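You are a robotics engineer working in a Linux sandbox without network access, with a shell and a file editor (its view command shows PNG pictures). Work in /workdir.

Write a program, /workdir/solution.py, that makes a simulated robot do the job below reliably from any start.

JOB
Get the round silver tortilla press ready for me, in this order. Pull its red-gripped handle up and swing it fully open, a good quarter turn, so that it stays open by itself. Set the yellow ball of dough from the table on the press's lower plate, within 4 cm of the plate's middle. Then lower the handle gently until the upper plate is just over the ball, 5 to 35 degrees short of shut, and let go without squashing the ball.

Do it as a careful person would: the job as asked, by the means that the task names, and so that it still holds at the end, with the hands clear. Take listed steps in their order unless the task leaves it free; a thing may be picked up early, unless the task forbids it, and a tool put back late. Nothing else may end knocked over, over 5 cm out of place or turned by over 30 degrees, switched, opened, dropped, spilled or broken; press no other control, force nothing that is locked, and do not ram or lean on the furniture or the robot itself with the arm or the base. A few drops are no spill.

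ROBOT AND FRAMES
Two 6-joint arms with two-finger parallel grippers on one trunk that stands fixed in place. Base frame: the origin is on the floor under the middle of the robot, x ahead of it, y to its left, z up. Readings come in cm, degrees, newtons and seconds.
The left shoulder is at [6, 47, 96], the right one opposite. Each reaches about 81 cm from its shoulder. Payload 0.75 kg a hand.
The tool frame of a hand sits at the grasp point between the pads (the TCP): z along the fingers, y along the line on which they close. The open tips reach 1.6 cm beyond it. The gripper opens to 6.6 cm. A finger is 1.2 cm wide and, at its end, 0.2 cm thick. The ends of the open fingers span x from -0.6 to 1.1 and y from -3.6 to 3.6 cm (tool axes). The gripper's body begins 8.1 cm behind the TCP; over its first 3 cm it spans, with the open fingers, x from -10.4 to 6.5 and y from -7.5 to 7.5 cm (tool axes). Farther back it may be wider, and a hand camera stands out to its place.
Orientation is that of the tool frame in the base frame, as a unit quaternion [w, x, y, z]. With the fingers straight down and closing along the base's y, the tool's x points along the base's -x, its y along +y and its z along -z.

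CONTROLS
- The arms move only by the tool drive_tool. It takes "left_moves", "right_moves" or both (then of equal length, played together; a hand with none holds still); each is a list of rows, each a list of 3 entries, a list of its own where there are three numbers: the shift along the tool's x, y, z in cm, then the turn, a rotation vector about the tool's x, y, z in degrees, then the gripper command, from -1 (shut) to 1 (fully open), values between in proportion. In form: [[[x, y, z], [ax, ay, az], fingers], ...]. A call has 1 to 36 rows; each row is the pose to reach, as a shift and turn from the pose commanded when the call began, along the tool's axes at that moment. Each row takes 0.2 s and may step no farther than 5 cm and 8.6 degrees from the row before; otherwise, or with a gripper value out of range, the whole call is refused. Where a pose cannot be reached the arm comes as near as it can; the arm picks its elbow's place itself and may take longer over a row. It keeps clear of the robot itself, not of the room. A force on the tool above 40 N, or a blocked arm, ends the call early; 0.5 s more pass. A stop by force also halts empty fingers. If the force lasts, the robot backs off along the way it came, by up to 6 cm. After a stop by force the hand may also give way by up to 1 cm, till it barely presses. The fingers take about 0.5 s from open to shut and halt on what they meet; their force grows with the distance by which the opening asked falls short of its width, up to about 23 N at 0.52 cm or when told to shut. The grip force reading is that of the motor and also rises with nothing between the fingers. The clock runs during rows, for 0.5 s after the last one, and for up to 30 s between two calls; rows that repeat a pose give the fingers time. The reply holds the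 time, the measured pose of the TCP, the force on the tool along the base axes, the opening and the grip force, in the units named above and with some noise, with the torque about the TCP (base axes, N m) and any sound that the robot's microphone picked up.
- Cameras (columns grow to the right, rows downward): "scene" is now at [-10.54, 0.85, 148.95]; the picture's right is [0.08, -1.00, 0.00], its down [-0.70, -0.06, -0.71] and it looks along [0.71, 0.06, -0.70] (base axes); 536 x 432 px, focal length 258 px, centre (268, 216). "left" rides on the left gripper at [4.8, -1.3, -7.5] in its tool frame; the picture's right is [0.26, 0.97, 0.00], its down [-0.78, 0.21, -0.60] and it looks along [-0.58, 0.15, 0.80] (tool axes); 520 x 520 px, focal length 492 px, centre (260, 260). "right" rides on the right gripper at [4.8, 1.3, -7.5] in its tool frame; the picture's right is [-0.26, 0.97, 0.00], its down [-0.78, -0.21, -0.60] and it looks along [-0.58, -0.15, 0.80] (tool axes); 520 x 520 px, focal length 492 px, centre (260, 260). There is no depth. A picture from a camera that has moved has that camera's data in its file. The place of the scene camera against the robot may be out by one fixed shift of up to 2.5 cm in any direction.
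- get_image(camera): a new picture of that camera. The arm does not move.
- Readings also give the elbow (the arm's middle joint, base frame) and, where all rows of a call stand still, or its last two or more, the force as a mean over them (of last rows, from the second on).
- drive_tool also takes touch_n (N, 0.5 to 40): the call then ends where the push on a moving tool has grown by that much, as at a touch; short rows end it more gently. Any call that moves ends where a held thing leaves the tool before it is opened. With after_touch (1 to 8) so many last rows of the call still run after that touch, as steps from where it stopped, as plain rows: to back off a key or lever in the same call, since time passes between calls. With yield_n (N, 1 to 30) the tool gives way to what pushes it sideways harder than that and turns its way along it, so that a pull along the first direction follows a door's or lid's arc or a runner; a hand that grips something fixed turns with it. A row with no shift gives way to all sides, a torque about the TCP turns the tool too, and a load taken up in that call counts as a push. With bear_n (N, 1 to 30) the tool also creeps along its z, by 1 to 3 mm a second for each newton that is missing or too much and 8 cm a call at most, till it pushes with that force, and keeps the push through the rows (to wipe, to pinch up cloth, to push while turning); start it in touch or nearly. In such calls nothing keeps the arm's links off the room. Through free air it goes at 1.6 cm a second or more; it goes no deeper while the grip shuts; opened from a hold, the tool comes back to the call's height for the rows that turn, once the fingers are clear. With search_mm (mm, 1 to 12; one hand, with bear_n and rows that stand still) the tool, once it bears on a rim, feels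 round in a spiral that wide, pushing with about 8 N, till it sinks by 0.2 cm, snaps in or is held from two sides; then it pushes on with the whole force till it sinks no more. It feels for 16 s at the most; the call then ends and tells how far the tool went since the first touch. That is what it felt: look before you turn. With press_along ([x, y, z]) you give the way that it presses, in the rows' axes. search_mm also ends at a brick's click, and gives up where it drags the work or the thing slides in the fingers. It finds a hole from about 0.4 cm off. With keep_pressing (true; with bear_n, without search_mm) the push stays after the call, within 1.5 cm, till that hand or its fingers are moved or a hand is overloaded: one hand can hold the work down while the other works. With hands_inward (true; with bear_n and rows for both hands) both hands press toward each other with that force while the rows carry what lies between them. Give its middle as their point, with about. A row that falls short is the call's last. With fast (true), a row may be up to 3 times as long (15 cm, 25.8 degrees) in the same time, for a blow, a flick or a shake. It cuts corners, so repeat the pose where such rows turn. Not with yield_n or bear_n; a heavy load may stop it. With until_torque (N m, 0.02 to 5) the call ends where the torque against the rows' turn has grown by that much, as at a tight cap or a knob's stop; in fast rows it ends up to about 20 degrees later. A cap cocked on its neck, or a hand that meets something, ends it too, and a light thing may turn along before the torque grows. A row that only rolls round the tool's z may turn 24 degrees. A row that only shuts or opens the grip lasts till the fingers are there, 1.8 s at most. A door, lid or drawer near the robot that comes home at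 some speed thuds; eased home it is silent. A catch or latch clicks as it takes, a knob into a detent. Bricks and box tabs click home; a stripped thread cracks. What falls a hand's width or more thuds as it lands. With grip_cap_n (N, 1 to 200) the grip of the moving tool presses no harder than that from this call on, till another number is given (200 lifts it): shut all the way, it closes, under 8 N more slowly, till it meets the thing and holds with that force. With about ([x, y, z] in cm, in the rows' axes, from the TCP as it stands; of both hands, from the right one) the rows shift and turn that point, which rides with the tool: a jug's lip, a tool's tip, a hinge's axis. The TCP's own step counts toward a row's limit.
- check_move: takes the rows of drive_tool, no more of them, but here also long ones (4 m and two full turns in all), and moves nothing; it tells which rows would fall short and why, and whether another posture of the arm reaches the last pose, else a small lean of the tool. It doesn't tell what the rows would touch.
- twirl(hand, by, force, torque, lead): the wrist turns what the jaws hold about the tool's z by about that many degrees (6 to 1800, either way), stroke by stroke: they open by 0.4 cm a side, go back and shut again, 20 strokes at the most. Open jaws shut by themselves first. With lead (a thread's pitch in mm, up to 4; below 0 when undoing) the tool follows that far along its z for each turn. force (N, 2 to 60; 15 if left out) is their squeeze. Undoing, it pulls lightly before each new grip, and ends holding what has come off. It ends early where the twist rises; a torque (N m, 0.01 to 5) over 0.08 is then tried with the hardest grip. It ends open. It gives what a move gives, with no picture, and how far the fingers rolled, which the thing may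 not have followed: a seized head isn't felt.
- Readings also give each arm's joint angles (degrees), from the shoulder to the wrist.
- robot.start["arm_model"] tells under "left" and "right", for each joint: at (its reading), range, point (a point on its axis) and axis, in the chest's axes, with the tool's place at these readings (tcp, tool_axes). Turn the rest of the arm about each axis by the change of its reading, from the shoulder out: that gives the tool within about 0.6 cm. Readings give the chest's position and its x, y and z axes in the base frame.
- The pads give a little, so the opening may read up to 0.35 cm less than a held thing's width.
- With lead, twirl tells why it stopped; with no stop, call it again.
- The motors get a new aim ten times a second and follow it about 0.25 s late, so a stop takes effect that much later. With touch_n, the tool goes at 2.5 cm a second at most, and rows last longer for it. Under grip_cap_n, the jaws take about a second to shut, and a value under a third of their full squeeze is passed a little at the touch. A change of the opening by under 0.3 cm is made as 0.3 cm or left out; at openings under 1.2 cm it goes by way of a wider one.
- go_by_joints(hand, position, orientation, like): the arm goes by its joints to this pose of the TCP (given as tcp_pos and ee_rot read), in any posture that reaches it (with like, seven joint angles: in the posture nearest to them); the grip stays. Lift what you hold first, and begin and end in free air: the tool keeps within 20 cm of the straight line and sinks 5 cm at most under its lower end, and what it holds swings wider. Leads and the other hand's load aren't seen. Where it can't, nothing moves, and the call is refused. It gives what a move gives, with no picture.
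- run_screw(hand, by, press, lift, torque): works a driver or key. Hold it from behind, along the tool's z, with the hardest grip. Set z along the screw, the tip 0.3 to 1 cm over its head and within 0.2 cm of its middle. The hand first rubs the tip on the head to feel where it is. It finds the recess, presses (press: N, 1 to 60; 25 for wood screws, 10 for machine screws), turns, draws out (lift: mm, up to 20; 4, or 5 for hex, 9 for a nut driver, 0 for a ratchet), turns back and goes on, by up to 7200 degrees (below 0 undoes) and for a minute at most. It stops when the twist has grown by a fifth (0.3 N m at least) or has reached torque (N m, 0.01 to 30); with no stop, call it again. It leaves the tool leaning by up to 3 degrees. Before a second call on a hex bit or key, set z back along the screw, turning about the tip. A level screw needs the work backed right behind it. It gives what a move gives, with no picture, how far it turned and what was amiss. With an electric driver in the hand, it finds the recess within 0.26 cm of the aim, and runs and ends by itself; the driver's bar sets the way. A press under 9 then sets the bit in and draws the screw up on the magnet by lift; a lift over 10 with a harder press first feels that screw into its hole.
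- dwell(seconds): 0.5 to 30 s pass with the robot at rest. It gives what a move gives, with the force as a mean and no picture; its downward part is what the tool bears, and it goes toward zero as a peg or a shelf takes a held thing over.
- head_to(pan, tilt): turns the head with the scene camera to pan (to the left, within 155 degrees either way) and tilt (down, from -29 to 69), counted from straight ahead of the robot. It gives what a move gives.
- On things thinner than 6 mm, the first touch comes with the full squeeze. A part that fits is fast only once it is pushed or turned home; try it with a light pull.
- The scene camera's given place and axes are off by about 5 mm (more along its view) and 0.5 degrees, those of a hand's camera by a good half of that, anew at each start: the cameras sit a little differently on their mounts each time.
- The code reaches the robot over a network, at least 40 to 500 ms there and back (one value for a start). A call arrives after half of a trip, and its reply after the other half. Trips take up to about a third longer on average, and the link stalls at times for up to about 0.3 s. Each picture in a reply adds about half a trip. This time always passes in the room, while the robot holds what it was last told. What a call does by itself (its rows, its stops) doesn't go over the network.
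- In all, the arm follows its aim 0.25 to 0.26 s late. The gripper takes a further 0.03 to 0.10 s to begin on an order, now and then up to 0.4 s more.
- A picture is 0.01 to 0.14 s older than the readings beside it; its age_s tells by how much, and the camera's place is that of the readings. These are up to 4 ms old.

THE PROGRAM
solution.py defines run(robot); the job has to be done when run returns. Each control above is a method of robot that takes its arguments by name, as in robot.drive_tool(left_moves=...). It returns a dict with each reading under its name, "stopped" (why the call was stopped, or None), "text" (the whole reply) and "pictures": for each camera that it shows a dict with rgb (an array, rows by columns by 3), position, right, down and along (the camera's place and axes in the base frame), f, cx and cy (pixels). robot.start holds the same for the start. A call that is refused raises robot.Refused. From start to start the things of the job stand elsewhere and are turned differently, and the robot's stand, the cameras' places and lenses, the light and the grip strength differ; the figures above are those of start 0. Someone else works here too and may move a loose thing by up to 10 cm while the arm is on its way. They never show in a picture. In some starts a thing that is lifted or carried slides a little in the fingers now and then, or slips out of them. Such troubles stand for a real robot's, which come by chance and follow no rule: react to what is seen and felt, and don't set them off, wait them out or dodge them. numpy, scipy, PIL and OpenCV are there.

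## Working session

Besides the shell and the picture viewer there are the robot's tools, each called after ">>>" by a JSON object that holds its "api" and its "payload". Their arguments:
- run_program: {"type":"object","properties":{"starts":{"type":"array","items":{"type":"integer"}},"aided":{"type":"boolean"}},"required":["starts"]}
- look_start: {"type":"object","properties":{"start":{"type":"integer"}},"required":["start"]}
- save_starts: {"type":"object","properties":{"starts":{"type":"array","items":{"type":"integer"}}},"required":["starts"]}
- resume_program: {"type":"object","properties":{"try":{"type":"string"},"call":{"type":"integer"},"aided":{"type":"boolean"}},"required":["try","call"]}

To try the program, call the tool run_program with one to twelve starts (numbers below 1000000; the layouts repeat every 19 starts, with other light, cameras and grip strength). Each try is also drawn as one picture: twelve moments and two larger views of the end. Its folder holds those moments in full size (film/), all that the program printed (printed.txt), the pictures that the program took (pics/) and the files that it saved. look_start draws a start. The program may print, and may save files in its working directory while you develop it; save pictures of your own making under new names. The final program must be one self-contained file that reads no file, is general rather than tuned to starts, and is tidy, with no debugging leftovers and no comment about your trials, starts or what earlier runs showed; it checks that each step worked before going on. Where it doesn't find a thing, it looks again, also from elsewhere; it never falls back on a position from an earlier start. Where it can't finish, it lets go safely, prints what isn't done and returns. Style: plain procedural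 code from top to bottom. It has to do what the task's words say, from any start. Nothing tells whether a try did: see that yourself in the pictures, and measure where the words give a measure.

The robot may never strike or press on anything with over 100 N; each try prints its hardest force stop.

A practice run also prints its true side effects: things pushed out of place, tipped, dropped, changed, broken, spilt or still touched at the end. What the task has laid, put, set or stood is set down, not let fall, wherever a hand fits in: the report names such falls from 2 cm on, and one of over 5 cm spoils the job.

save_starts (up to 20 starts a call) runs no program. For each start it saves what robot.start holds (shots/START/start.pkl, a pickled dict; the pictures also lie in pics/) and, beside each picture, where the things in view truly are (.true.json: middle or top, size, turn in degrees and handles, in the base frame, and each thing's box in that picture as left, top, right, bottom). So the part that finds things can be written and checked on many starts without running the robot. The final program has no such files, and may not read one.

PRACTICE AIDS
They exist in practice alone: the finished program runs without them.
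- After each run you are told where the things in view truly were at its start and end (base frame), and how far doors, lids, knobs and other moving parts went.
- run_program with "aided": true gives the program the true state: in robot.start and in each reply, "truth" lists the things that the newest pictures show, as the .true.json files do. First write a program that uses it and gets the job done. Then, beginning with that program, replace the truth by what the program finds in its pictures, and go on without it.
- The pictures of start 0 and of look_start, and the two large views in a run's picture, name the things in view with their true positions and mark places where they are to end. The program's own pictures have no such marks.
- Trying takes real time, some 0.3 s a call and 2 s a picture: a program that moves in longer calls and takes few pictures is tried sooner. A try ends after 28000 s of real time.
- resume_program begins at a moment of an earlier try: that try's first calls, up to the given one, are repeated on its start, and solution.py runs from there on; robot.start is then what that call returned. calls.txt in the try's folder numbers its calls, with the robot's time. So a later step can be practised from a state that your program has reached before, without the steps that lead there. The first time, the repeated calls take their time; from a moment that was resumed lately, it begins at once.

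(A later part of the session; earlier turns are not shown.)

>>> {"api": "run_program", "payload": {"starts": [0], "aided": true}}

```text
start 0: the program ran to its end; ended at 10 s after 8 calls; force stops 0; side effects: none; picture: runs/002_start0/film.png
truly, at the start (base frame, cm): tortilla press lever middle [43.0, 1.6, 80.6], turned to -0.0 degrees (shut 0.0, open 105.0); masa ball middle [50.5, -34.7, 77.6], turned 137.0 degrees; tortilla press plate top [43.0, 0.0, 78.8], turned -180.0 degrees; tortilla press middle [43.0, -0.2, 79.5], turned -180.0 degrees
truly, at the end (base frame, cm): tortilla press lever middle [43.0, 1.6, 80.6], turned to -0.0 degrees (shut 0.0, open 105.0); masa ball middle [50.5, -34.7, 77.6], turned 137.0 degrees; tortilla press plate top [43.0, 0.0, 78.8], turned -180.0 degrees; spoon middle [63.0, -49.0, 76.4], turned -180.0 degrees; side plate middle [67.0, -34.0, 76.6], turned 90.0 degrees; tortilla press middle [43.0, -0.2, 79.5], turned -180.0 degrees
truly, parts that move: tortilla press lever turns from 0 (shut) to 105 (open) degrees: -0 at the start, -0 to -0 on the way, -0 at the end
t: [-0.002, -0.468, 0.884, 0.002]
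left_ft_force: [-9.7, 5.8, -8.1]
left_mean force: [-10.97, 5.68, -9.04]
left_torque: [0.0, -0.19, 0.02]
left_gripper_width: 6.61
left_grasp_force: 0.0
left_joint angles: [31.2, 15.4, 0.0, 47.2, 0.1, 117.7, 87.0]
left_elbow: [17.71, 39.92, 123.3]
right_tcp_pos: [35.16, -34.81, 104.1]
right_ee_rot: [-0.017, 0.001, 1.0, -0.006]
right_ft_force: [12.1, 6.6, 3.3]
right_mean force: [13.05, 6.46, 4.96]
right_torque: [-0.07, 0.35, -0.05]
right_gripper_width: 6.61
right_grasp_force: 0.0
right_joint angles: [22.6, -6.7, 0.0, 101.4, 0.1, 87.4, 22.6]
right_elbow: [8.2, -46.12, 126.51]
chest position: [-0.0, -0.02, 95.99]
chest axes: [[1.0, 0.0, 0.0], [0.0, 1.0, 0.0], [0.0, 0.0, 1.0]]
head pan, tilt: [-0.1, 51.9]
[{'name': 'tortilla press lever', 'centre': [43.0, 1.6, 80.6], 'handles': [[43.0, 16.0, 83.3]], 'moves': 'turns', 'axis': [1.0, 0.0, 0.0], 'pivot': [43.0, -10.3, 80.0], 'now': -0.0, 'shut_open': [0.0, 105.0]}, {'name': 'masa ball', 'centre': [50.5, -34.7, 77.6], 'size': [4.7, 4.7, 3.2], 'yaw': 137.0, 'tilt': 0, 'foot_top_z': [76.0, 79.2]}, {'name': 'tortilla press plate', 'top': [43.0, 0.0, 78.8], 'size': [11.9, 11.9], 'yaw': -180.0}, {'name': 'spoon', 'centre': [63.0, -49.0, 76.4], 'size': [17.1, 3.2, 0.8], 'yaw': -180.0, 'tilt': 0, 'foot_top_z': [76.0, 76.8]}, {'name': 'side plate', 'centre': [67.0, -34.0, 76.6], 'size': [19.0, 18.5, 1.2], 'yaw': 90.0, 'tilt': 0, 'foot_top_z': [76.0, 77.2]}, {'name': 'tortilla press', 'centre': [43.0, -0.2, 79.5], 'size': [17.0, 25.2, 7.0], 'yaw': -180.0, 'tilt': 0, 'foot_top_z': [76.0, 83.0]}]
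== img ['stopped', 'text', 'taken', 'truth', 'pictures'] ['right']
taken
[{'name': 'tortilla press lever', 'centre': [43.0, 1.6, 80.6], 'handles': [[43.0, 16.0, 83.3]], 'moves': 'turns', 'axis': [1.0, 0.0, 0.0], 'pivot': [43.0, -10.3, 80.0], 'now': -0.0, 'shut_open': [0.0, 105.0]}, {'name': 'masa ball', 'centre': [50.5, -34.7, 77.6], 'size': [4.7, 4.7, 3.2], 'yaw': 137.0, 'tilt': 0, 'foot_top_z': [76.0, 79.2]}, {'name': 'tortilla press plate', 'top': [43.0, 0.0, 78.8], 'size': [11.9, 11.9], 'yaw': -180.0}, {'name': 'spoon', 'centre': [63.0, -49.0, 76.4], 'size': [17.1, 3.2, 0.8], 'yaw': -180.0, 'tilt': 0, 'foot_top_z': [76.0, 76.8]}, {'name': 'side plate', 'centre': [67.0, -34.0, 76.6], 'size': [19.0, 18.5, 1.2], 'yaw': 90.0, 'tilt': 0, 'foot_top_z': [76.0, 77.2]}, {'name': 'tortilla press', 'centre': [43.0, -0.2, 79.5], 'size': [17.0, 25.2, 7.0], 'yaw': -180.0, 'tilt': 0, 'foot_top_z': [76.0, 83.0]}]
```

```bash
cd /workdir; ls -R runs/002_start0; cat runs/002_start0/calls.txt; grep -v "^\[{'name\|chest\|elbow" runs/002_start0/printed.txt | cut -c1-420 | head -120
```

```text
runs/002_start0:
calls.txt
film
film.png
pics
printed.txt
solution.py

runs/002_start0/film:
00_0s.png
01_0s.png
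02_0s.png
03_6s.png
04_6s.png
05_6s.png
06_6s.png
07_6s.png
08_6s.png
09_10s.png
10_10s.png
11_10s.png

runs/002_start0/pics:
000_left.json
000_left.png
000_right.json
000_right.png
000_scene.json
000_scene.png
004_left.json
004_left.png
009_right.json
009_right.png
1 1.1 s drive_tool
2 3.5 s drive_tool
3 3.8 s check_move
4 4.2 s get_image
5 5.9 s head_to
6 8.2 s go_by_joints
7 9.6 s dwell
8 10.0 s get_image
/workdir/runs/002_start0 ['.link', 'solution.py', 'printed.txt', 'pics'] True ['Refused', 'start']
t: 0.0
left_tcp_pos: [26.5, 11.98, 116.85]
left_ee_rot: [-0.003, -0.001, 1.0, 0.005]
left_ft_force: [0.4, -1.4, 0.9]
left_torque: [-0.01, 0.03, -0.03]
left_gripper_width: 6.61
left_grasp_force: 0.1
left_joint angles: [59.7, 16.3, 0.0, 46.6, 0.0, 117.8, 59.7]
right_tcp_pos: [27.11, -10.42, 116.82]
right_ee_rot: [-0.003, -0.002, 1.0, -0.005]
right_ft_force: [-1.1, -0.8, -0.6]
right_torque: [0.03, -0.03, 0.04]
right_gripper_width: 6.61
right_grasp_force: 0.1
right_joint angles: [60.0, 21.4, 0.0, 38.5, 0.1, 120.7, 59.8]
head pan, tilt: [4.8, 44.6]
t: 1.1
left_tcp_pos: [26.5, 11.98, 116.86]
left_ee_rot: [-0.003, -0.001, 1.0, 0.006]
left_ft_force: [-7.3, 12.2, -13.7]
left_mean force: [-7.34, 12.46, -13.87]
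left_torque: [-0.34, -0.16, -0.01]
left_gripper_width: 6.61
left_grasp_force: 0.0
left_joint angles: [59.7, 16.3, 0.0, 46.6, 0.0, 117.9, 59.7]
right_tcp_pos: [27.08, -10.42, 116.83]
right_ee_rot: [-0.003, -0.002, 1.0, -0.004]
right_ft_force: [-4.4, -6.1, -7.0]
right_mean force: [-3.5, -6.62, -6.78]
right_torque: [0.17, -0.15, -0.04]
right_gripper_width: 6.61
right_grasp_force: 0.1
right_joint angles: [60.0, 21.4, 0.0, 38.5, 0.2, 120.8, 59.9]
left joints allow a turn about the tool's z of: [230.0, -110.0]
head pan, tilt: [4.8, 44.6]
t: 3.5
left_tcp_pos: [40.3, 26.07, 117.11]
left_ee_rot: [-0.002, -0.466, 0.885, 0.003]
left_ft_force: [-19.2, 10.7, -18.1]
left_torque: [-0.09, -0.32, 0.02]
left_gripper_width: 6.61
left_grasp_force: 0.1
left_joint angles: [31.4, 15.2, 0.0, 47.6, 0.1, 117.6, 87.0]
right_tcp_pos: [27.07, -10.41, 116.85]
right_ee_rot: [-0.003, -0.002, 1.0, -0.004]
right_ft_force: [-3.3, -7.3, -7.0]
right_torque: [0.18, -0.19, -0.02]
right_gripper_width: 6.61
right_grasp_force: 0.0
right_joint angles: [60.0, 21.4, 0.0, 38.4, 0.2, 120.8, 59.9]
left joints allow a turn about the tool's z of: [260.0, -80.0]
head pan, tilt: [4.8, 44.6]
== check ['stopped', 'text', 'left hand would fall short', 'truth', 'pictures'] []
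left hand would fall short: row 1 (row 1: joint 5 at its end (1 is at the shoulder); short by 64.0 cm and 0.0 degrees; no clear posture reaches the last pose from here)
== img ['stopped', 'text', 'taken', 'truth', 'pictures'] ['left']
taken
t: 5.9
left_tcp_pos: [40.38, 26.14, 117.15]
left_ee_rot: [-0.002, -0.468, 0.884, 0.002]
left_ft_force: [-17.8, 10.1, -15.3]
left_torque: [-0.06, -0.32, 0.04]
left_gripper_width: 6.61
left_grasp_force: 0.1
left_joint angles: [31.3, 15.3, 0.0, 47.3, 0.1, 117.7, 87.0]
right_tcp_pos: [27.07, -10.41, 116.86]
right_ee_rot: [-0.003, -0.002, 1.0, -0.004]
right_ft_force: [-2.7, -4.6, -5.2]
right_torque: [0.17, -0.13, -0.04]
right_gripper_width: 6.61
right_grasp_force: 0.1
right_joint angles: [60.0, 21.4, 0.0, 38.4, 0.2, 120.8, 59.9]
head pan, tilt: [-0.1, 51.9]
t: 8.2
left_tcp_pos: [40.41, 26.15, 117.17]
left_ee_rot: [-0.002, -0.468, 0.884, 0.002]
left_ft_force: [-11.2, 5.8, -9.4]
left_torque: [-0.05, -0.2, 0.03]
left_gripper_width: 6.61
left_grasp_force: 0.1
left_joint angles: [31.2, 15.4, 0.0, 47.2, 0.1, 117.7, 87.0]
right_tcp_pos: [35.19, -34.76, 104.14]
right_ee_rot: [-0.017, 0.001, 1.0, -0.006]
right_ft_force: [13.4, 5.9, 5.2]
right_torque: [-0.04, 0.39, -0.03]
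right_gripper_width: 6.61
right_grasp_force: 0.1
right_joint angles: [22.6, -6.7, 0.0, 101.2, 0.1, 87.5, 22.7]
head pan, tilt: [-0.1, 51.9]
t: 9.6
left_tcp_pos: [40.42, 26.16, 117.17]
left_ee_rot: [-0.002, -0.468, 0.884, 0.002]
left_ft_force: [-9.7, 5.8, -8.1]
left_mean force: [-10.97, 5.68, -9.04]
left_torque: [0.0, -0.19, 0.02]
left_gripper_width: 6.61
left_grasp_force: 0.0
left_joint angles: [31.2, 15.4, 0.0, 47.2, 0.1, 117.7, 87.0]
right_tcp_pos: [35.16, -34.81, 104.1]
right_ee_rot: [-0.017, 0.001, 1.0, -0.006]
right_ft_force: [12.1, 6.6, 3.3]
right_mean force: [13.05, 6.46, 4.96]
right_torque: [-0.07, 0.35, -0.05]
right_gripper_width: 6.61
right_grasp_force: 0.0
right_joint angles: [22.6, -6.7, 0.0, 101.4, 0.1, 87.4, 22.6]
head pan, tilt: [-0.1, 51.9]
== img ['stopped', 'text', 'taken', 'truth', 'pictures'] ['right']
taken
```

View /workdir/runs/002_start0/film.png

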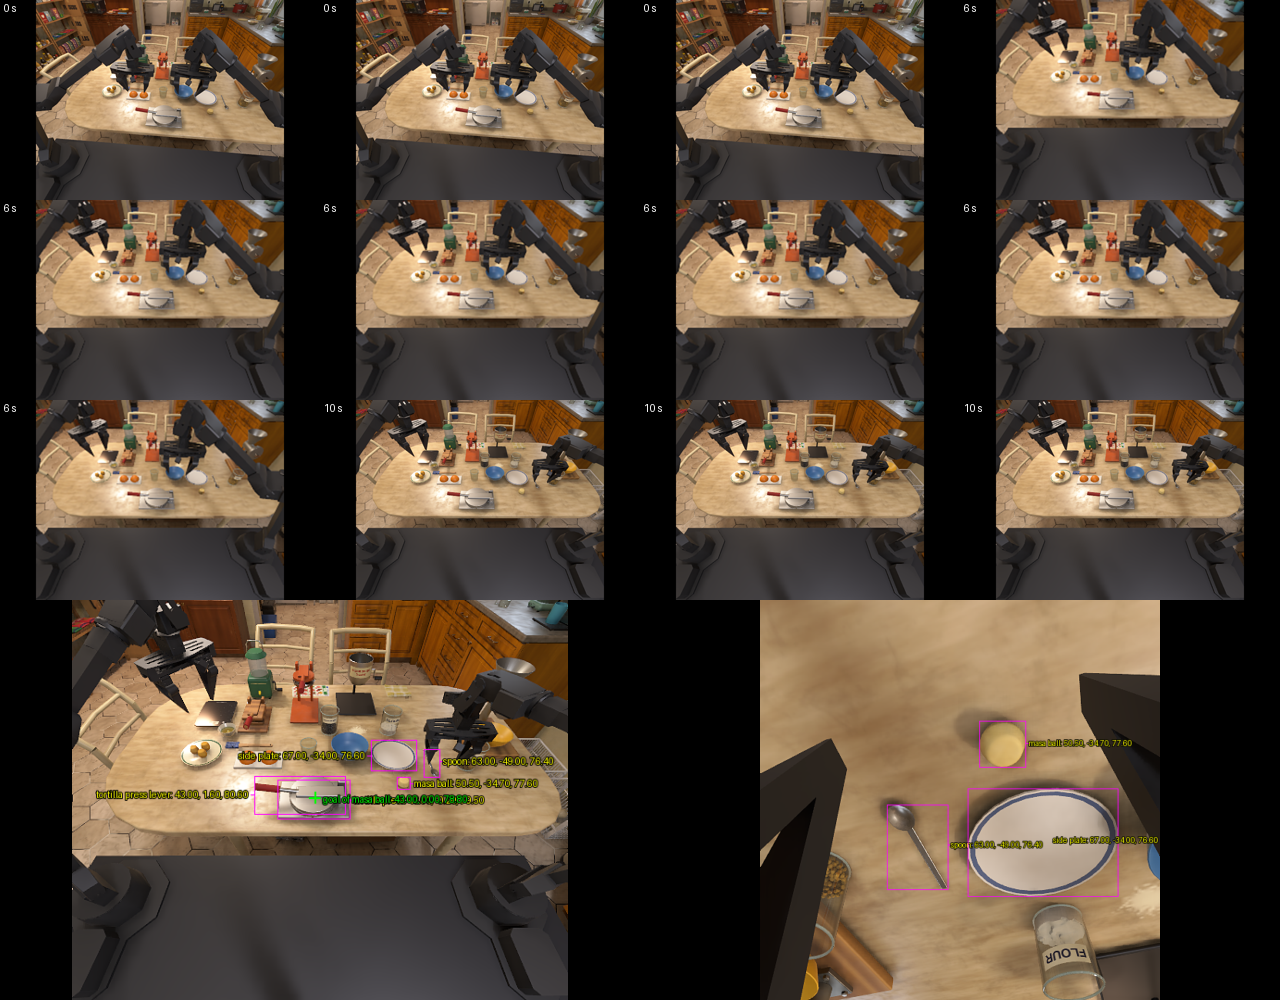

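```bash
cd /workdir/dev; cat > lib.py <<'E'
import numpy as np
from scipy.spatial.transform import Rotation as Rot
class Rig:
    def __init__(s,robot):
        s.r=robot;s.last=robot.start;s.cmd={};s.grip={'left':1,'right':1}
        for h in ('left','right'): s.cmd[h]=s.pose(h)
    def pose(s,h):
        w,x,y,z=s.last[h+'_ee_rot']
        return np.array(s.last[h+'_tcp_pos'],float),Rot.from_quat([x,y,z,w]).as_matrix()
    def path(s,h,poses,grip=None,step=2.0,ang=6.0,hold=0,**kw):
        if grip is not None: s.grip[h]=grip
        p0,R0=s.cmd[h];seq=[]
        for p,R in poses:
            p=np.array(p,float)
            rv=Rot.from_matrix(R0.T@R).as_rotvec()
            n=max(1,int(np.ceil(max(np.linalg.norm(p-p0)/step,np.degrees(np.linalg.norm(rv))/ang))))
            for i in range(1,n+1): seq.append((p0+(p-p0)*i/n,R0@Rot.from_rotvec(rv*i/n).as_matrix()))
            p0,R0=p,R
        seq+=[seq[-1]]*hold
        for k in range(0,len(seq),36):
            p0,R0=s.cmd[h]
            rows=[[(R0.T@(p-p0)).tolist(),np.degrees(Rot.from_matrix(R0.T@R).as_rotvec()).tolist(),s.grip[h]] for p,R in seq[k:k+36]]
            s.last=s.r.drive_tool(**{h+'_moves':rows},**kw)
            s.cmd[h]=seq[k:k+36][-1]
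            if s.last['stopped']:
                print('STOP',s.last['stopped']);s.cmd[h]=s.pose(h);break
        s.rep(h)
    def rep(s,h):
        p,R=s.pose(h);pc,Rc=s.cmd[h]
        print(f"t={s.last['t']} {h} p={p.round(2)} err={(p-pc).round(2)} rerr={np.degrees(Rot.from_matrix(R@Rc.T).as_rotvec()).round(1)} F={s.last[h+'_ft_force']} T={s.last[h+'_torque']} w={s.last[h+'_gripper_width']} g={s.last[h+'_grasp_force']} q={s.last[h+'_joint angles']}")
        ex=[l for l in s.last['text'].split('\n') if not l.startswith(('left_','right_','chest','head pan','t:','left joints','right joints'))]
        if ex: print('   ',ex)
    def joints(s,h,p,R,**kw):
        x,y,z,w=Rot.from_matrix(R).as_quat()
        s.last=s.r.go_by_joints(hand=h,position=list(map(float,p)),orientation=[w,x,y,z],**kw);s.cmd[h]=(np.array(p,float),R);s.rep(h)
    def look(s,c):
        r=s.r.get_image(camera=c)
        T={t['name']:t for t in r.get('truth',[])}
        L=T.get('tortilla press lever');B=T.get('masa ball')
        print('  look',c,'lever',L and L['now'],'ball',B and (B['centre'],B['size'],B['tilt']))
        return r['pictures'][c],T
def frame(z,y):
    z=np.array(z,float);z/=np.linalg.norm(z);y=np.array(y,float);y-=z*(y@z);y/=np.linalg.norm(y)
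    return np.c_[np.cross(y,z),y,z]
def side(phi,sgn=1):
    f=np.radians(phi);return frame([0,-np.cos(f),-np.sin(f)],[sgn,0,0])
def rx(a): return Rot.from_euler('x',a,degrees=True).as_matrix()
E
cat > ../solution.py <<'E'
import sys; sys.path.insert(0,'/workdir/dev')
from lib import *
def run(robot):
    g=Rig(robot)
    T={t['name']:t for t in robot.start['truth']}
    L=T['tortilla press lever'];P=np.array(L['pivot']);H=np.array(L['handles'][0])
    at=lambda a:P+rx(a)@(H-P)
    g.joints('right',[30,-45,110],frame([0,0,-1],[0,1,0]))
    g.last=robot.head_to(pan=0,tilt=50)
    R=side(60)
    g.joints('left',H-15*R[:,2],R)
    g.look('left');g.look('scene')
    g.path('left',[(H-6*R[:,2],R)]);g.look('left')
    g.path('left',[(H,R)]);g.look('left')
    g.path('left',[(H,R)],grip=-1,hold=3);g.look('left');g.look('scene')
    for a in (8,16):
        g.path('left',[(at(a),side(60+a/2))],step=1);g.look('left')
    g.look('scene')
    g.path('left',[g.cmd['left']],grip=1,hold=3);g.look('left')
    g.last=robot.dwell(seconds=3);g.look('scene')
E
```

```text
(no output)
```

>>> {"api": "run_program", "payload": {"starts": [7], "aided": true}}

```text
start 7: the program ran to its end; ended at 26 s after 21 calls; force stops 0; side effects: none; picture: runs/003_start7/film.png
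truly, at the start (base frame, cm): tortilla press lever middle [38.0, 6.6, 80.6], turned to -0.0 degrees (shut 0.0, open 105.0); masa ball middle [41.9, -21.6, 77.6], turned 24.0 degrees; tortilla press plate top [38.0, 5.0, 78.8], turned 180.0 degrees; tortilla press middle [38.0, 4.8, 79.5], turned 180.0 degrees
truly, at the end (base frame, cm): tortilla press lever middle [38.0, 6.6, 80.6], turned to -0.0 degrees (shut 0.0, open 105.0); masa ball middle [41.9, -21.6, 77.6], turned 24.0 degrees; tortilla press plate top [38.0, 5.0, 78.8], turned -180.0 degrees; tortilla press middle [38.0, 4.8, 79.5], turned -180.0 degrees; orange half middle [59.0, 23.5, 78.9], turned 90.0 degrees; cutting board middle [59.0, 28.0, 76.6], turned 90.0 degrees; drinking glass middle [60.0, 7.0, 80.5], turned 90.0 degrees; sifting bowl middle [63.0, -10.0, 79.0], turned 90.0 degrees; plantain chunk middle [60.7, 51.6, 78.7], turned 90.0 degrees; dried corn canister middle [57.0, -58.5, 81.5], turned -90.0 degrees; spoon middle [58.0, -44.0, 76.4], turned -180.0 degrees; plantain chunk middle [65.4, 51.7, 78.7], turned 90.0 degrees; side plate middle [63.0, 53.0, 76.6], turned 90.0 degrees
truly, parts that move: tortilla press lever turns from 0 (shut) to 105 (open) degrees: -0 at the start, -0 to 11.7 on the way, -0 at the end
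t=1.2 right p=[ 30.26 -45.11 109.53] err=[ 0.26 -0.11 -0.47] rerr=[-0.2  1.6  0.1] F=[12.7, 0.3, 8.1] T=[-0.09, 0.39, 0.07] w=6.59 g=0.0 q=[4.5, -20.4, 0.0, 104.1, -0.1, 98.0, 4.4]
t=5.5 left p=[37.94 28.49 95.15] err=[-0.06 -0.01 -1.14] rerr=[ 0.8  2.1 -0.2] F=[15.6, -4.7, -0.1] T=[0.1, 0.34, -0.23] w=6.59 g=0.0 q=[15.1, 1.7, 0.0, 114.4, 32.7, 62.0, -89.7]
  look left lever -0.0 ball ([41.9, -21.6, 77.6], [4.7, 4.7, 3.2], 0)
  look scene lever -0.0 ball ([41.9, -21.6, 77.6], [4.7, 4.7, 3.2], 0)
t=8.5 left p=[38.06 24.2  88.57] err=[0.06 0.2  0.07] rerr=[ 0.3  0.3 -0. ] F=[3.7, -0.5, 7.0] T=[0.05, 0.31, -0.27] w=6.59 g=0.1 q=[21.9, 10.1, 0.0, 118.3, 39.0, 47.1, -94.0]
  look left lever -0.0 ball ([41.9, -21.6, 77.6], [4.7, 4.7, 3.2], 0)
t=10.7 left p=[37.75 21.2  83.06] err=[-0.25  0.2  -0.24] rerr=[ 0.5  0.6 -0.1] F=[-6.0, 4.5, 4.5] T=[0.03, 0.36, -0.26] w=6.59 g=0.0 q=[26.5, 18.9, 0.0, 118.4, 45.5, 38.6, -98.7]
  look left lever -0.0 ball ([41.9, -21.6, 77.6], [4.7, 4.7, 3.2], 0)
t=13.3 left p=[37.89 21.19 83.05] err=[-0.11  0.19 -0.25] rerr=[ 0.3  0.4 -0. ] F=[-5.7, 3.4, 4.7] T=[0.09, -0.28, 0.14] w=2.38 g=19.9 q=[26.4, 19.0, 0.0, 118.3, 45.9, 38.4, -99.2]
  look left lever -0.0 ball ([41.9, -21.6, 77.6], [4.7, 4.7, 3.2], 0)
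  look scene lever -0.0 ball ([41.9, -21.6, 77.6], [4.7, 4.7, 3.2], 0)
t=16.1 left p=[37.87 20.89 85.1 ] err=[-0.13  0.61 -1.83] rerr=[0.9 1.6 1. ] F=[6.6, -2.1, -13.6] T=[-0.08, -0.48, 0.28] w=2.34 g=20.2 q=[28.7, 16.6, 0.0, 114.8, 34.3, 42.3, -84.5]
  look left lever 4.6 ball ([41.9, -21.6, 77.6], [4.7, 4.7, 3.2], 0)
t=18.3 left p=[37.89 20.02 88.25] err=[-0.11  0.95 -2.17] rerr=[1.9 2.4 0.9] F=[2.1, 4.2, -12.3] T=[-0.17, -0.37, 0.27] w=2.3 g=19.6 q=[31.7, 14.5, 0.0, 109.0, 24.0, 49.9, -71.6]
  look left lever 11.7 ball ([41.9, -21.6, 77.6], [4.7, 4.7, 3.2], 0)
  look scene lever 11.7 ball ([41.9, -21.6, 77.6], [4.7, 4.7, 3.2], 0)
t=21.2 left p=[37.59 19.49 88.67] err=[-0.41  0.42 -1.75] rerr=[1.5 2.2 0.2] F=[4.9, -2.1, -6.4] T=[0.18, 0.18, -0.17] w=6.59 g=0.0 q=[32.4, 14.0, 0.0, 108.9, 24.1, 50.1, -71.6]
    ['heard: thud']
  look left lever -0.0 ball ([41.9, -21.6, 77.6], [4.7, 4.7, 3.2], 0)
  look scene lever -0.0 ball ([41.9, -21.6, 77.6], [4.7, 4.7, 3.2], 0)
```

```bash
cd /workdir/dev; cat > mont.py <<'E'
import sys,glob
from PIL import Image, ImageDraw
def mont(files,out,cols=3,size=None):
    ims=[Image.open(f).convert('RGB') for f in files]
    w=size or 536;h=int(w*520/536)
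    W=Image.new('RGB',(w*cols,h*((len(ims)+cols-1)//cols)))
    for i,(f,im) in enumerate(zip(files,ims)):
        k=w/536;im=im.resize((int(im.width*k),int(im.height*k)),Image.LANCZOS) if k!=1 else im
        ImageDraw.Draw(im).text((3,3),f.split('/')[-1],fill=(0,255,255))
        W.paste(im,(w*(i%cols),h*(i//cols)))
    W.save(out)
if __name__=='__main__':
    cols=int(sys.argv[1]);size=int(sys.argv[2]);mont(sys.argv[3:],'/tmp/m.png',cols,size)
E
ls ../runs/003_start7/pics/*.png | xargs -n1 basename | tr '\n' ' '; python3 mont.py 3 480 $(ls ../runs/003_start7/pics/*.png | tail -n +4 | head -9)
```

```text
000_left.png 000_right.png 000_scene.png 005_left.png 006_scene.png 008_left.png 010_left.png 013_left.png 014_scene.png 016_left.png 018_left.png 019_scene.png 021_left.png 024_scene.png 
```

View /tmp/m.png

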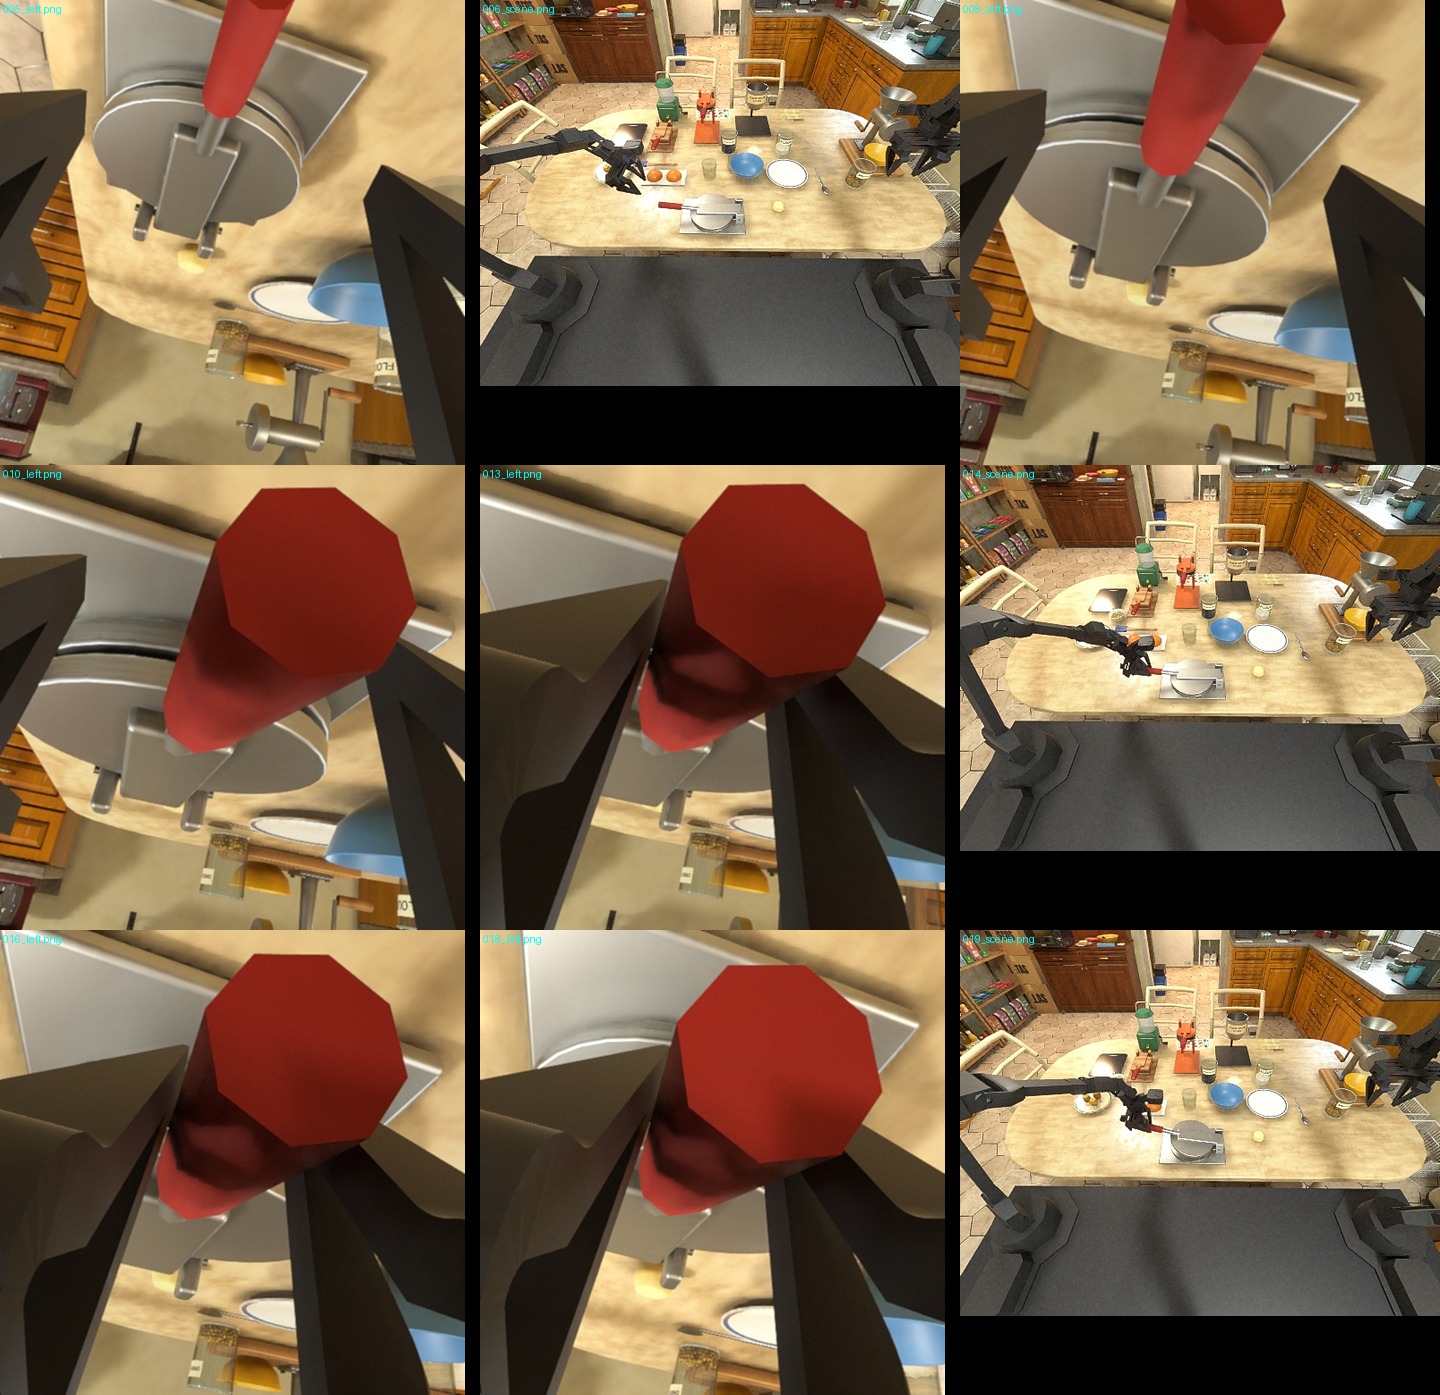

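```bash
cd /workdir/dev; cat > ../solution.py <<'E'
import sys,os; sys.path.insert(0,'/workdir/dev')
from lib import *
def run(robot):
    n=int(os.getcwd().split('start')[-1])
    top={26:70,45:82,64:92,83:100}[n]
    g=Rig(robot)
    T={t['name']:t for t in robot.start['truth']}
    L=T['tortilla press lever'];P=np.array(L['pivot']);H=np.array(L['handles'][0])
    at=lambda a:P+rx(a)@(H-P)
    g.joints('right',[30,-45,110],frame([0,0,-1],[0,1,0]))
    g.last=robot.head_to(pan=0,tilt=50)
    R=side(50)
    g.joints('left',H-12*R[:,2],R)
    g.path('left',[(H+.3*R[:,2],R)])
    g.path('left',[(H+.3*R[:,2],R)],grip=-1,hold=3)
    phi=lambda a:50-15*a/105
    a0=0
    for a in (20,40,60,top):
        g.path('left',[(at(b),side(phi(b))) for b in np.linspace(a0,a,8)[1:]],step=1.5);g.look('left');a0=a
    g.look('scene')
    g.path('left',[g.cmd['left']],grip=1,hold=3);g.look('scene')
    g.last=robot.dwell(seconds=3);g.look('scene')
E
```

```text
(no output)
```

>>> {"api": "run_program", "payload": {"starts": [26,45,64,83], "aided": true}}

```text
start 26: the program ran to its end; ended at 26 s after 18 calls; force stops 0; side effects: none; picture: runs/004_start26/film.png
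truly, at the start (base frame, cm): tortilla press lever middle [38.0, 6.6, 80.6], turned to -0.0 degrees (shut 0.0, open 105.0); masa ball middle [41.9, -21.6, 77.6], turned 24.0 degrees; tortilla press plate top [38.0, 5.0, 78.8], turned 180.0 degrees; tortilla press middle [38.0, 4.8, 79.5], turned 180.0 degrees
truly, at the end (base frame, cm): tortilla press lever middle [38.0, -2.9, 91.7], turned to 75.7 degrees (shut 0.0, open 105.0); masa ball middle [41.9, -21.6, 77.6], turned 24.0 degrees; tortilla press plate top [38.0, 5.0, 78.8], turned -180.0 degrees; tortilla press middle [38.0, 4.8, 79.5], turned -180.0 degrees; drinking glass middle [60.0, 7.0, 80.5], turned 90.0 degrees; sifting bowl middle [63.0, -10.0, 79.0], turned 90.0 degrees; orange half middle [59.0, 23.5, 78.9], turned 90.0 degrees; dried corn canister middle [57.0, -58.5, 81.5], turned -90.0 degrees; spoon middle [58.0, -44.0, 76.4], turned -180.0 degrees
truly, parts that move: tortilla press lever turns from 0 (shut) to 105 (open) degrees: -0 at the start, -0 to 75.7 on the way, 75.7 at the end
t=1.1 right p=[ 30.25 -45.08 109.56] err=[ 0.25 -0.08 -0.44] rerr=[-0.1  1.6  0. ] F=[12.3, -0.2, 8.2] T=[-0.13, 0.36, 0.03] w=6.61 g=0.0 q=[4.4, -20.4, 0.0, 104.1, 0.0, 98.1, 4.4]
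t=5.3 left p=[37.85 28.67 91.42] err=[-0.15 -0.04 -1.07] rerr=[ 0.5  1.8 -0.4] F=[15.7, -2.3, -2.9] T=[0.0, 0.3, -0.32] w=6.61 g=0.0 q=[9.8, 6.2, 0.0, 121.5, 48.4, 57.7, -108.9]
t=7.4 left p=[37.46 21.13 82.64] err=[-0.54  0.32 -0.43] rerr=[ 0.4  0.9 -0.2] F=[-10.9, 6.1, 4.1] T=[-0.18, 0.26, -0.3] w=6.61 g=0.0 q=[22.5, 20.8, 0.0, 122.0, 64.7, 41.1, -119.8]
t=9.3 left p=[37.82 21.09 82.55] err=[-0.18  0.28 -0.52] rerr=[0.3 0.6 0.1] F=[-10.1, 4.6, 3.4] T=[0.21, -0.35, 0.45] w=2.2 g=26.9 q=[22.4, 21.2, 0.0, 121.6, 64.9, 40.8, -119.8]
t=11.7 left p=[37.81 19.22 89.77] err=[-0.19  0.93 -2.33] rerr=[1.8 2.3 0.6] F=[-2.4, 6.4, -10.5] T=[0.09, -0.33, 0.46] w=2.17 g=26.8 q=[24.4, 12.6, 0.0, 117.1, 55.3, 47.6, -101.9]
  look left lever 16.9 ball ([41.9, -21.6, 77.6], [4.7, 4.7, 3.2], 0)
t=14.1 left p=[37.88 13.19 98.1 ] err=[-0.12  0.46 -1.33] rerr=[1.4 1.1 0.3] F=[-9.7, 8.9, -4.3] T=[-0.04, -0.5, 0.47] w=1.99 g=26.9 q=[31.8, 8.7, 0.0, 105.7, 49.9, 51.5, -85.1]
  look left lever 41.0 ball ([41.9, -21.6, 77.6], [4.7, 4.7, 3.2], 0)
STOP stopped in row 4 (left hand): the held thing left the tool; the commanded pose is now the measured one
t=16.3 left p=[ 37.86   9.48 101.34] err=[0. 0. 0.] rerr=[0. 0. 0.] F=[0.8, -0.3, -0.3] T=[-0.09, -0.23, 0.25] w=0.0 g=21.1 q=[35.8, 9.9, 0.0, 98.3, 48.1, 52.4, -77.8]
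    ['stopped in row 4 (left hand): the held thing left the tool; the commanded pose is now the measured one']
  look left lever 53.3 ball ([41.9, -21.6, 77.6], [4.7, 4.7, 3.2], 0)
t=19.5 left p=[ 37.95   0.92 105.99] err=[-0.05  0.33  0.15] rerr=[ 0.2 -0.2 -0. ] F=[-14.8, 14.2, -6.6] T=[0.03, -0.2, 0.12] w=0.0 g=21.2 q=[44.0, 17.4, 0.0, 80.2, 43.9, 52.3, -64.4]
  look left lever 75.6 ball ([41.9, -21.6, 77.6], [4.7, 4.7, 3.2], 0)
  look scene lever 75.6 ball ([41.9, -21.6, 77.6], [4.7, 4.7, 3.2], 0)
t=22.0 left p=[ 37.98   0.81 106.1 ] err=[-0.02  0.22  0.26] rerr=[ 0.1 -0.2 -0.1] F=[-11.1, 10.7, -3.3] T=[0.03, -0.04, -0.01] w=6.61 g=0.1 q=[44.1, 17.4, 0.0, 80.0, 43.9, 52.3, -64.3]
  look scene lever 75.7 ball ([41.9, -21.6, 77.6], [4.7, 4.7, 3.2], 0)
  look scene lever 75.7 ball ([41.9, -21.6, 77.6], [4.7, 4.7, 3.2], 0)

start 45: the program ran to its end; ended at 24 s after 18 calls; force stops 0; side effects: none; picture: runs/004_start45/film.png
truly, at the start (base frame, cm): tortilla press lever middle [38.0, 6.6, 80.6], turned to -0.0 degrees (shut 0.0, open 105.0); masa ball middle [41.9, -21.6, 77.6], turned 24.0 degrees; tortilla press plate top [38.0, 5.0, 78.8], turned 180.0 degrees; tortilla press middle [38.0, 4.8, 79.5], turned 180.0 degrees
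truly, at the end (base frame, cm): tortilla press lever middle [38.0, -5.5, 91.9], turned to 88.1 degrees (shut 0.0, open 105.0); masa ball middle [41.9, -21.6, 77.6], turned 24.0 degrees; tortilla press plate top [38.0, 5.0, 78.8], turned -180.0 degrees; tortilla press middle [38.0, 4.8, 79.5], turned -180.0 degrees; drinking glass middle [60.0, 7.0, 80.5], turned 90.0 degrees; sifting bowl middle [63.0, -10.0, 79.0], turned 90.0 degrees; dried corn canister middle [57.0, -58.5, 81.5], turned -90.0 degrees; spoon middle [58.0, -44.0, 76.4], turned -180.0 degrees
truly, parts that move: tortilla press lever turns from 0 (shut) to 105 (open) degrees: -0 at the start, -0 to 88.1 on the way, 88.1 at the end
t=1.1 right p=[ 30.28 -45.03 109.51] err=[ 0.28 -0.03 -0.49] rerr=[-0.2  1.5  0.1] F=[12.9, -0.2, 8.1] T=[0.02, 0.42, 0.03] w=6.61 g=0.0 q=[4.7, -20.5, 0.0, 104.2, -0.1, 97.9, 4.6]
t=5.0 left p=[37.96 28.64 92.49] err=[-0.04 -0.07 -0.  ] rerr=[ 0.1  0.2 -0.5] F=[3.4, -0.4, 7.3] T=[-0.04, 0.33, -0.31] w=6.61 g=0.0 q=[9.8, 4.6, 0.0, 121.3, 48.4, 57.9, -108.9]
t=6.9 left p=[37.4  21.13 82.7 ] err=[-0.6   0.32 -0.37] rerr=[ 0.2  1.1 -0.2] F=[-11.2, 6.0, 4.6] T=[-0.16, 0.31, -0.24] w=6.61 g=0.1 q=[22.4, 20.7, 0.0, 122.1, 64.6, 41.4, -119.6]
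t=8.7 left p=[37.77 21.08 82.71] err=[-0.23  0.27 -0.36] rerr=[0.5 0.5 0.1] F=[-2.6, 4.1, 5.1] T=[-0.02, 0.14, -0.1] w=2.26 g=20.5 q=[22.5, 20.9, 0.0, 121.6, 64.5, 40.9, -119.4]
t=10.9 left p=[37.81 19.25 89.85] err=[-0.19  0.96 -2.25] rerr=[1.8 2.3 0.6] F=[-2.0, 7.4, -10.1] T=[0.05, -0.34, 0.4] w=2.23 g=20.0 q=[24.4, 12.5, 0.0, 117.1, 55.3, 47.6, -101.9]
  look left lever 16.8 ball ([41.9, -21.6, 77.6], [4.7, 4.7, 3.2], 0)
t=13.0 left p=[37.9  13.36 97.93] err=[-0.1   0.63 -1.5 ] rerr=[1.3 1.6 0.1] F=[-8.1, 10.0, -2.7] T=[-0.11, -0.35, 0.35] w=2.09 g=19.7 q=[31.4, 8.9, 0.0, 105.8, 50.3, 52.1, -85.4]
  look left lever 40.1 ball ([41.9, -21.6, 77.6], [4.7, 4.7, 3.2], 0)
STOP stopped in row 5 (left hand): the held thing left the tool; the commanded pose is now the measured one
t=15.1 left p=[ 37.87   8.81 101.85] err=[0. 0. 0.] rerr=[0. 0. 0.] F=[4.0, -2.2, 2.6] T=[0.12, 0.12, -0.15] w=0.0 g=15.5 q=[36.6, 10.2, 0.0, 97.0, 47.6, 52.3, -76.6]
    ['stopped in row 5 (left hand): the held thing left the tool; the commanded pose is now the measured one']
  look left lever 55.2 ball ([41.9, -21.6, 77.6], [4.7, 4.7, 3.2], 0)
t=18.0 left p=[ 37.92  -4.54 106.68] err=[-0.08  0.37  0.18] rerr=[ 0.5 -0.2  0.2] F=[-13.6, 16.2, -5.5] T=[0.05, 0.15, -0.14] w=0.0 g=15.4 q=[48.4, 25.0, 0.0, 67.8, 40.8, 52.0, -57.1]
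  look left lever 87.9 ball ([41.9, -21.6, 77.6], [4.7, 4.7, 3.2], 0)
  look scene lever 87.9 ball ([41.9, -21.6, 77.6], [4.7, 4.7, 3.2], 0)
t=20.0 left p=[ 37.95  -4.71 106.73] err=[-0.05  0.2   0.23] rerr=[ 0.1 -0.   0.1] F=[-13.9, 15.4, -5.6] T=[-0.13, -0.1, 0.13] w=6.58 g=0.0 q=[48.5, 25.3, 0.0, 67.5, 41.2, 52.0, -57.2]
  look scene lever 88.1 ball ([41.9, -21.6, 77.6], [4.7, 4.7, 3.2], 0)
  look scene lever 88.1 ball ([41.9, -21.6, 77.6], [4.7, 4.7, 3.2], 0)

start 64: the program ran to its end; ended at 33 s after 18 calls; force stops 0; side effects: none; picture: runs/004_start64/film.png
truly, at the start (base frame, cm): tortilla press lever middle [38.0, 6.6, 80.6], turned to -0.0 degrees (shut 0.0, open 105.0); masa ball middle [41.9, -21.6, 77.6], turned 24.0 degrees; tortilla press plate top [38.0, 5.0, 78.8], turned 180.0 degrees
truly, at the end (base frame, cm): tortilla press lever middle [38.0, -7.6, 91.7], turned to 98.7 degrees (shut 0.0, open 105.0); masa ball middle [41.9, -21.6, 77.6], turned 24.0 degrees; tortilla press plate top [37.9, 5.0, 78.8], turned -180.0 degrees; tortilla press middle [37.9, 4.8, 79.5], turned -180.0 degrees; sifting bowl middle [63.0, -10.0, 79.0], turned 90.0 degrees; drinking glass middle [60.0, 7.0, 80.5], turned 90.0 degrees; dried corn canister middle [57.0, -58.5, 81.5], turned -90.0 degrees; spoon middle [58.0, -44.0, 76.4], turned -180.0 degrees; side plate middle [62.0, -29.0, 76.6], turned 90.0 degrees
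truly, parts that move: tortilla press lever turns from 0 (shut) to 105 (open) degrees: -0 at the start, -0 to 98.7 on the way, 98.7 at the end
t=1.2 right p=[ 30.29 -45.1  109.52] err=[ 0.29 -0.1  -0.48] rerr=[-0.2  1.5  0. ] F=[12.7, -0.7, 8.5] T=[-0.12, 0.33, 0.02] w=6.59 g=0.1 q=[4.5, -20.5, 0.0, 104.1, 0.0, 97.9, 4.4]
t=6.0 left p=[37.97 28.68 92.54] err=[-0.03 -0.03  0.05] rerr=[ 0.1  0.1 -0.5] F=[3.0, -1.5, 6.1] T=[0.0, 0.2, -0.19] w=6.59 g=0.0 q=[9.8, 4.4, 0.0, 121.5, 48.4, 57.8, -109.0]
t=8.3 left p=[37.46 21.11 82.75] err=[-0.54  0.3  -0.32] rerr=[ 0.5  1.  -0.1] F=[-11.4, 5.9, 5.0] T=[-0.13, 0.31, -0.32] w=6.59 g=0.1 q=[22.6, 20.6, 0.0, 121.9, 64.2, 41.1, -119.1]
t=10.5 left p=[37.76 21.08 82.69] err=[-0.24  0.27 -0.38] rerr=[ 0.3  0.5 -0. ] F=[-4.0, 5.7, 6.9] T=[-0.1, 0.18, -0.14] w=2.27 g=32.9 q=[22.5, 20.9, 0.0, 121.7, 64.8, 40.8, -119.9]
t=13.1 left p=[37.77 19.25 89.84] err=[-0.23  0.96 -2.26] rerr=[1.9 2.5 0.6] F=[-2.4, 6.7, -10.5] T=[0.1, -0.32, 0.41] w=2.2 g=33.7 q=[24.4, 12.5, 0.0, 116.9, 54.9, 47.9, -101.5]
  look left lever 16.9 ball ([41.9, -21.6, 77.6], [4.7, 4.7, 3.2], 0)
t=16.1 left p=[37.89 13.25 98.2 ] err=[-0.11  0.52 -1.23] rerr=[ 1.2  1.1 -0.2] F=[-11.8, 8.9, -4.3] T=[-0.04, -0.49, 0.5] w=2.02 g=33.3 q=[31.5, 8.7, 0.0, 105.5, 50.1, 52.1, -85.5]
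  look left lever 41.1 ball ([41.9, -21.6, 77.6], [4.7, 4.7, 3.2], 0)
STOP stopped in row 5 (left hand): the held thing left the tool; the commanded pose is now the measured one
t=19.0 left p=[ 38.03   8.82 101.79] err=[0. 0. 0.] rerr=[0. 0. 0.] F=[-3.6, 2.8, -1.1] T=[-0.11, -0.29, 0.33] w=0.0 g=24.3 q=[36.4, 10.5, 0.0, 96.5, 47.3, 52.7, -76.2]
    ['stopped in row 5 (left hand): the held thing left the tool; the commanded pose is now the measured one']
  look left lever 55.2 ball ([41.9, -21.6, 77.6], [4.7, 4.7, 3.2], 0)
t=24.1 left p=[ 37.96  -9.35 106.36] err=[-0.04  0.17  0.19] rerr=[ 0.2 -0.3  0.1] F=[-6.7, 7.5, -0.4] T=[0.25, 0.19, -0.22] w=0.0 g=24.4 q=[51.8, 33.3, 0.0, 55.5, 38.4, 51.9, -51.6]
  look left lever 98.7 ball ([41.9, -21.6, 77.6], [4.7, 4.7, 3.2], 0)
  look scene lever 98.7 ball ([41.9, -21.6, 77.6], [4.7, 4.7, 3.2], 0)
t=27.7 left p=[ 37.98  -9.46 106.41] err=[-0.02  0.06  0.24] rerr=[-0.1 -0.5  0.4] F=[-3.6, 4.4, 0.7] T=[0.09, 0.1, -0.09] w=6.59 g=0.1 q=[51.9, 33.4, 0.0, 55.4, 38.4, 51.5, -51.7]
  look scene lever 98.7 ball ([41.9, -21.6, 77.6], [4.7, 4.7, 3.2], 0)
  look scene lever 98.7 ball ([41.9, -21.6, 77.6], [4.7, 4.7, 3.2], 0)

start 83: the program ran to its end; ended at 25 s after 18 calls; force stops 0; side effects: none; picture: runs/004_start83/film.png
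truly, at the start (base frame, cm): tortilla press lever middle [38.0, 6.6, 80.6], turned to -0.0 degrees (shut 0.0, open 105.0); masa ball middle [41.9, -21.6, 77.6], turned 24.0 degrees; tortilla press plate top [38.0, 5.0, 78.8], turned 180.0 degrees; tortilla press middle [38.0, 4.8, 79.5], turned 180.0 degrees
truly, at the end (base frame, cm): tortilla press lever middle [38.0, -9.0, 91.4], turned to 105.0 degrees (shut 0.0, open 105.0); masa ball middle [41.9, -21.6, 77.6], turned 24.0 degrees; tortilla press plate top [38.0, 5.0, 78.8], turned -180.0 degrees; tortilla press middle [38.0, 4.8, 79.5], turned -180.0 degrees; sifting bowl middle [63.0, -10.0, 79.0], turned 90.0 degrees; drinking glass middle [60.0, 7.0, 80.5], turned 90.0 degrees; side plate middle [62.0, -29.0, 76.6], turned 90.0 degrees; dried corn canister middle [57.0, -58.5, 81.5], turned -90.0 degrees; spoon middle [58.0, -44.0, 76.4], turned -180.0 degrees
truly, parts that move: tortilla press lever turns from 0 (shut) to 105 (open) degrees: -0 at the start, -0 to 105 on the way, 105 at the end
t=1.1 right p=[ 30.27 -45.09 109.53] err=[ 0.27 -0.09 -0.47] rerr=[-0.2  1.5  0. ] F=[12.5, -0.4, 8.1] T=[-0.01, 0.41, 0.05] w=6.61 g=0.1 q=[4.6, -20.5, 0.0, 104.1, -0.1, 97.9, 4.5]
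t=5.0 left p=[38.01 28.68 92.52] err=[ 0.01 -0.03  0.03] rerr=[ 0.2  0.  -0.4] F=[1.6, -1.8, 7.4] T=[0.0, 0.22, -0.23] w=6.61 g=0.1 q=[9.8, 4.4, 0.0, 121.4, 48.3, 57.7, -108.8]
t=7.0 left p=[37.43 21.22 82.79] err=[-0.57  0.41 -0.28] rerr=[ 0.3  1.  -0.2] F=[-11.3, 6.1, 5.6] T=[-0.15, 0.25, -0.27] w=6.61 g=0.1 q=[22.4, 20.5, 0.0, 122.1, 64.4, 41.3, -119.4]
t=8.8 left p=[37.71 21.2  82.75] err=[-0.29  0.39 -0.32] rerr=[0.5 0.7 0.4] F=[-6.5, 4.0, 2.5] T=[-0.24, 0.18, -0.08] w=2.27 g=33.6 q=[22.4, 20.6, 0.0, 121.9, 64.4, 40.8, -119.2]
t=10.9 left p=[37.76 19.34 89.82] err=[-0.24  1.05 -2.28] rerr=[2.  2.5 0.8] F=[-5.4, 10.8, -8.5] T=[0.04, -0.27, 0.38] w=2.21 g=32.8 q=[24.4, 12.3, 0.0, 117.2, 54.9, 47.7, -101.4]
  look left lever 16.7 ball ([41.9, -21.6, 77.6], [4.7, 4.7, 3.2], 0)
t=13.0 left p=[37.84 13.32 97.99] err=[-0.16  0.59 -1.44] rerr=[ 1.4  1.1 -0. ] F=[-9.8, 9.6, -2.9] T=[0.03, -0.29, 0.28] w=2.02 g=33.0 q=[31.5, 8.6, 0.0, 105.9, 50.0, 51.8, -85.5]
  look left lever 40.5 ball ([41.9, -21.6, 77.6], [4.7, 4.7, 3.2], 0)
STOP stopped in row 4 (left hand): the held thing left the tool; the commanded pose is now the measured one
t=15.0 left p=[ 37.89   9.53 101.45] err=[0. 0. 0.] rerr=[0. 0. 0.] F=[-2.8, 1.2, -1.9] T=[-0.08, -0.27, 0.33] w=0.0 g=25.8 q=[35.8, 9.8, 0.0, 98.2, 47.9, 52.6, -77.4]
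    ['stopped in row 4 (left hand): the held thing left the tool; the commanded pose is now the measured one']
  look left lever 53.3 ball ([41.9, -21.6, 77.6], [4.7, 4.7, 3.2], 0)
t=19.5 left p=[ 38.53 -12.63 105.92] err=[0.53 0.49 0.59] rerr=[ 0.3 -0.6  0.3] F=[-2.3, 9.7, 6.1] T=[0.5, 0.2, -0.34] w=0.0 g=25.9 q=[53.4, 41.5, 0.0, 42.5, 36.0, 53.8, -47.0]
  look left lever 105.0 ball ([41.9, -21.6, 77.6], [4.7, 4.7, 3.2], 0)
  look scene lever 105.0 ball ([41.9, -21.6, 77.6], [4.7, 4.7, 3.2], 0)
t=21.5 left p=[ 38.17 -13.08 105.62] err=[0.17 0.04 0.29] rerr=[ 0.1 -0.5  0.1] F=[3.3, -3.9, 5.8] T=[0.33, 0.01, -0.18] w=6.58 g=0.0 q=[53.9, 42.0, 0.0, 42.2, 36.0, 53.4, -46.9]
  look scene lever 105.0 ball ([41.9, -21.6, 77.6], [4.7, 4.7, 3.2], 0)
  look scene lever 105.0 ball ([41.9, -21.6, 77.6], [4.7, 4.7, 3.2], 0)
```

```bash
cd /workdir/dev; python3 mont.py 3 480 $(ls ../runs/004_start45/pics/*.png | tail -n +4 | head -6)
```

```text
(no output)
```

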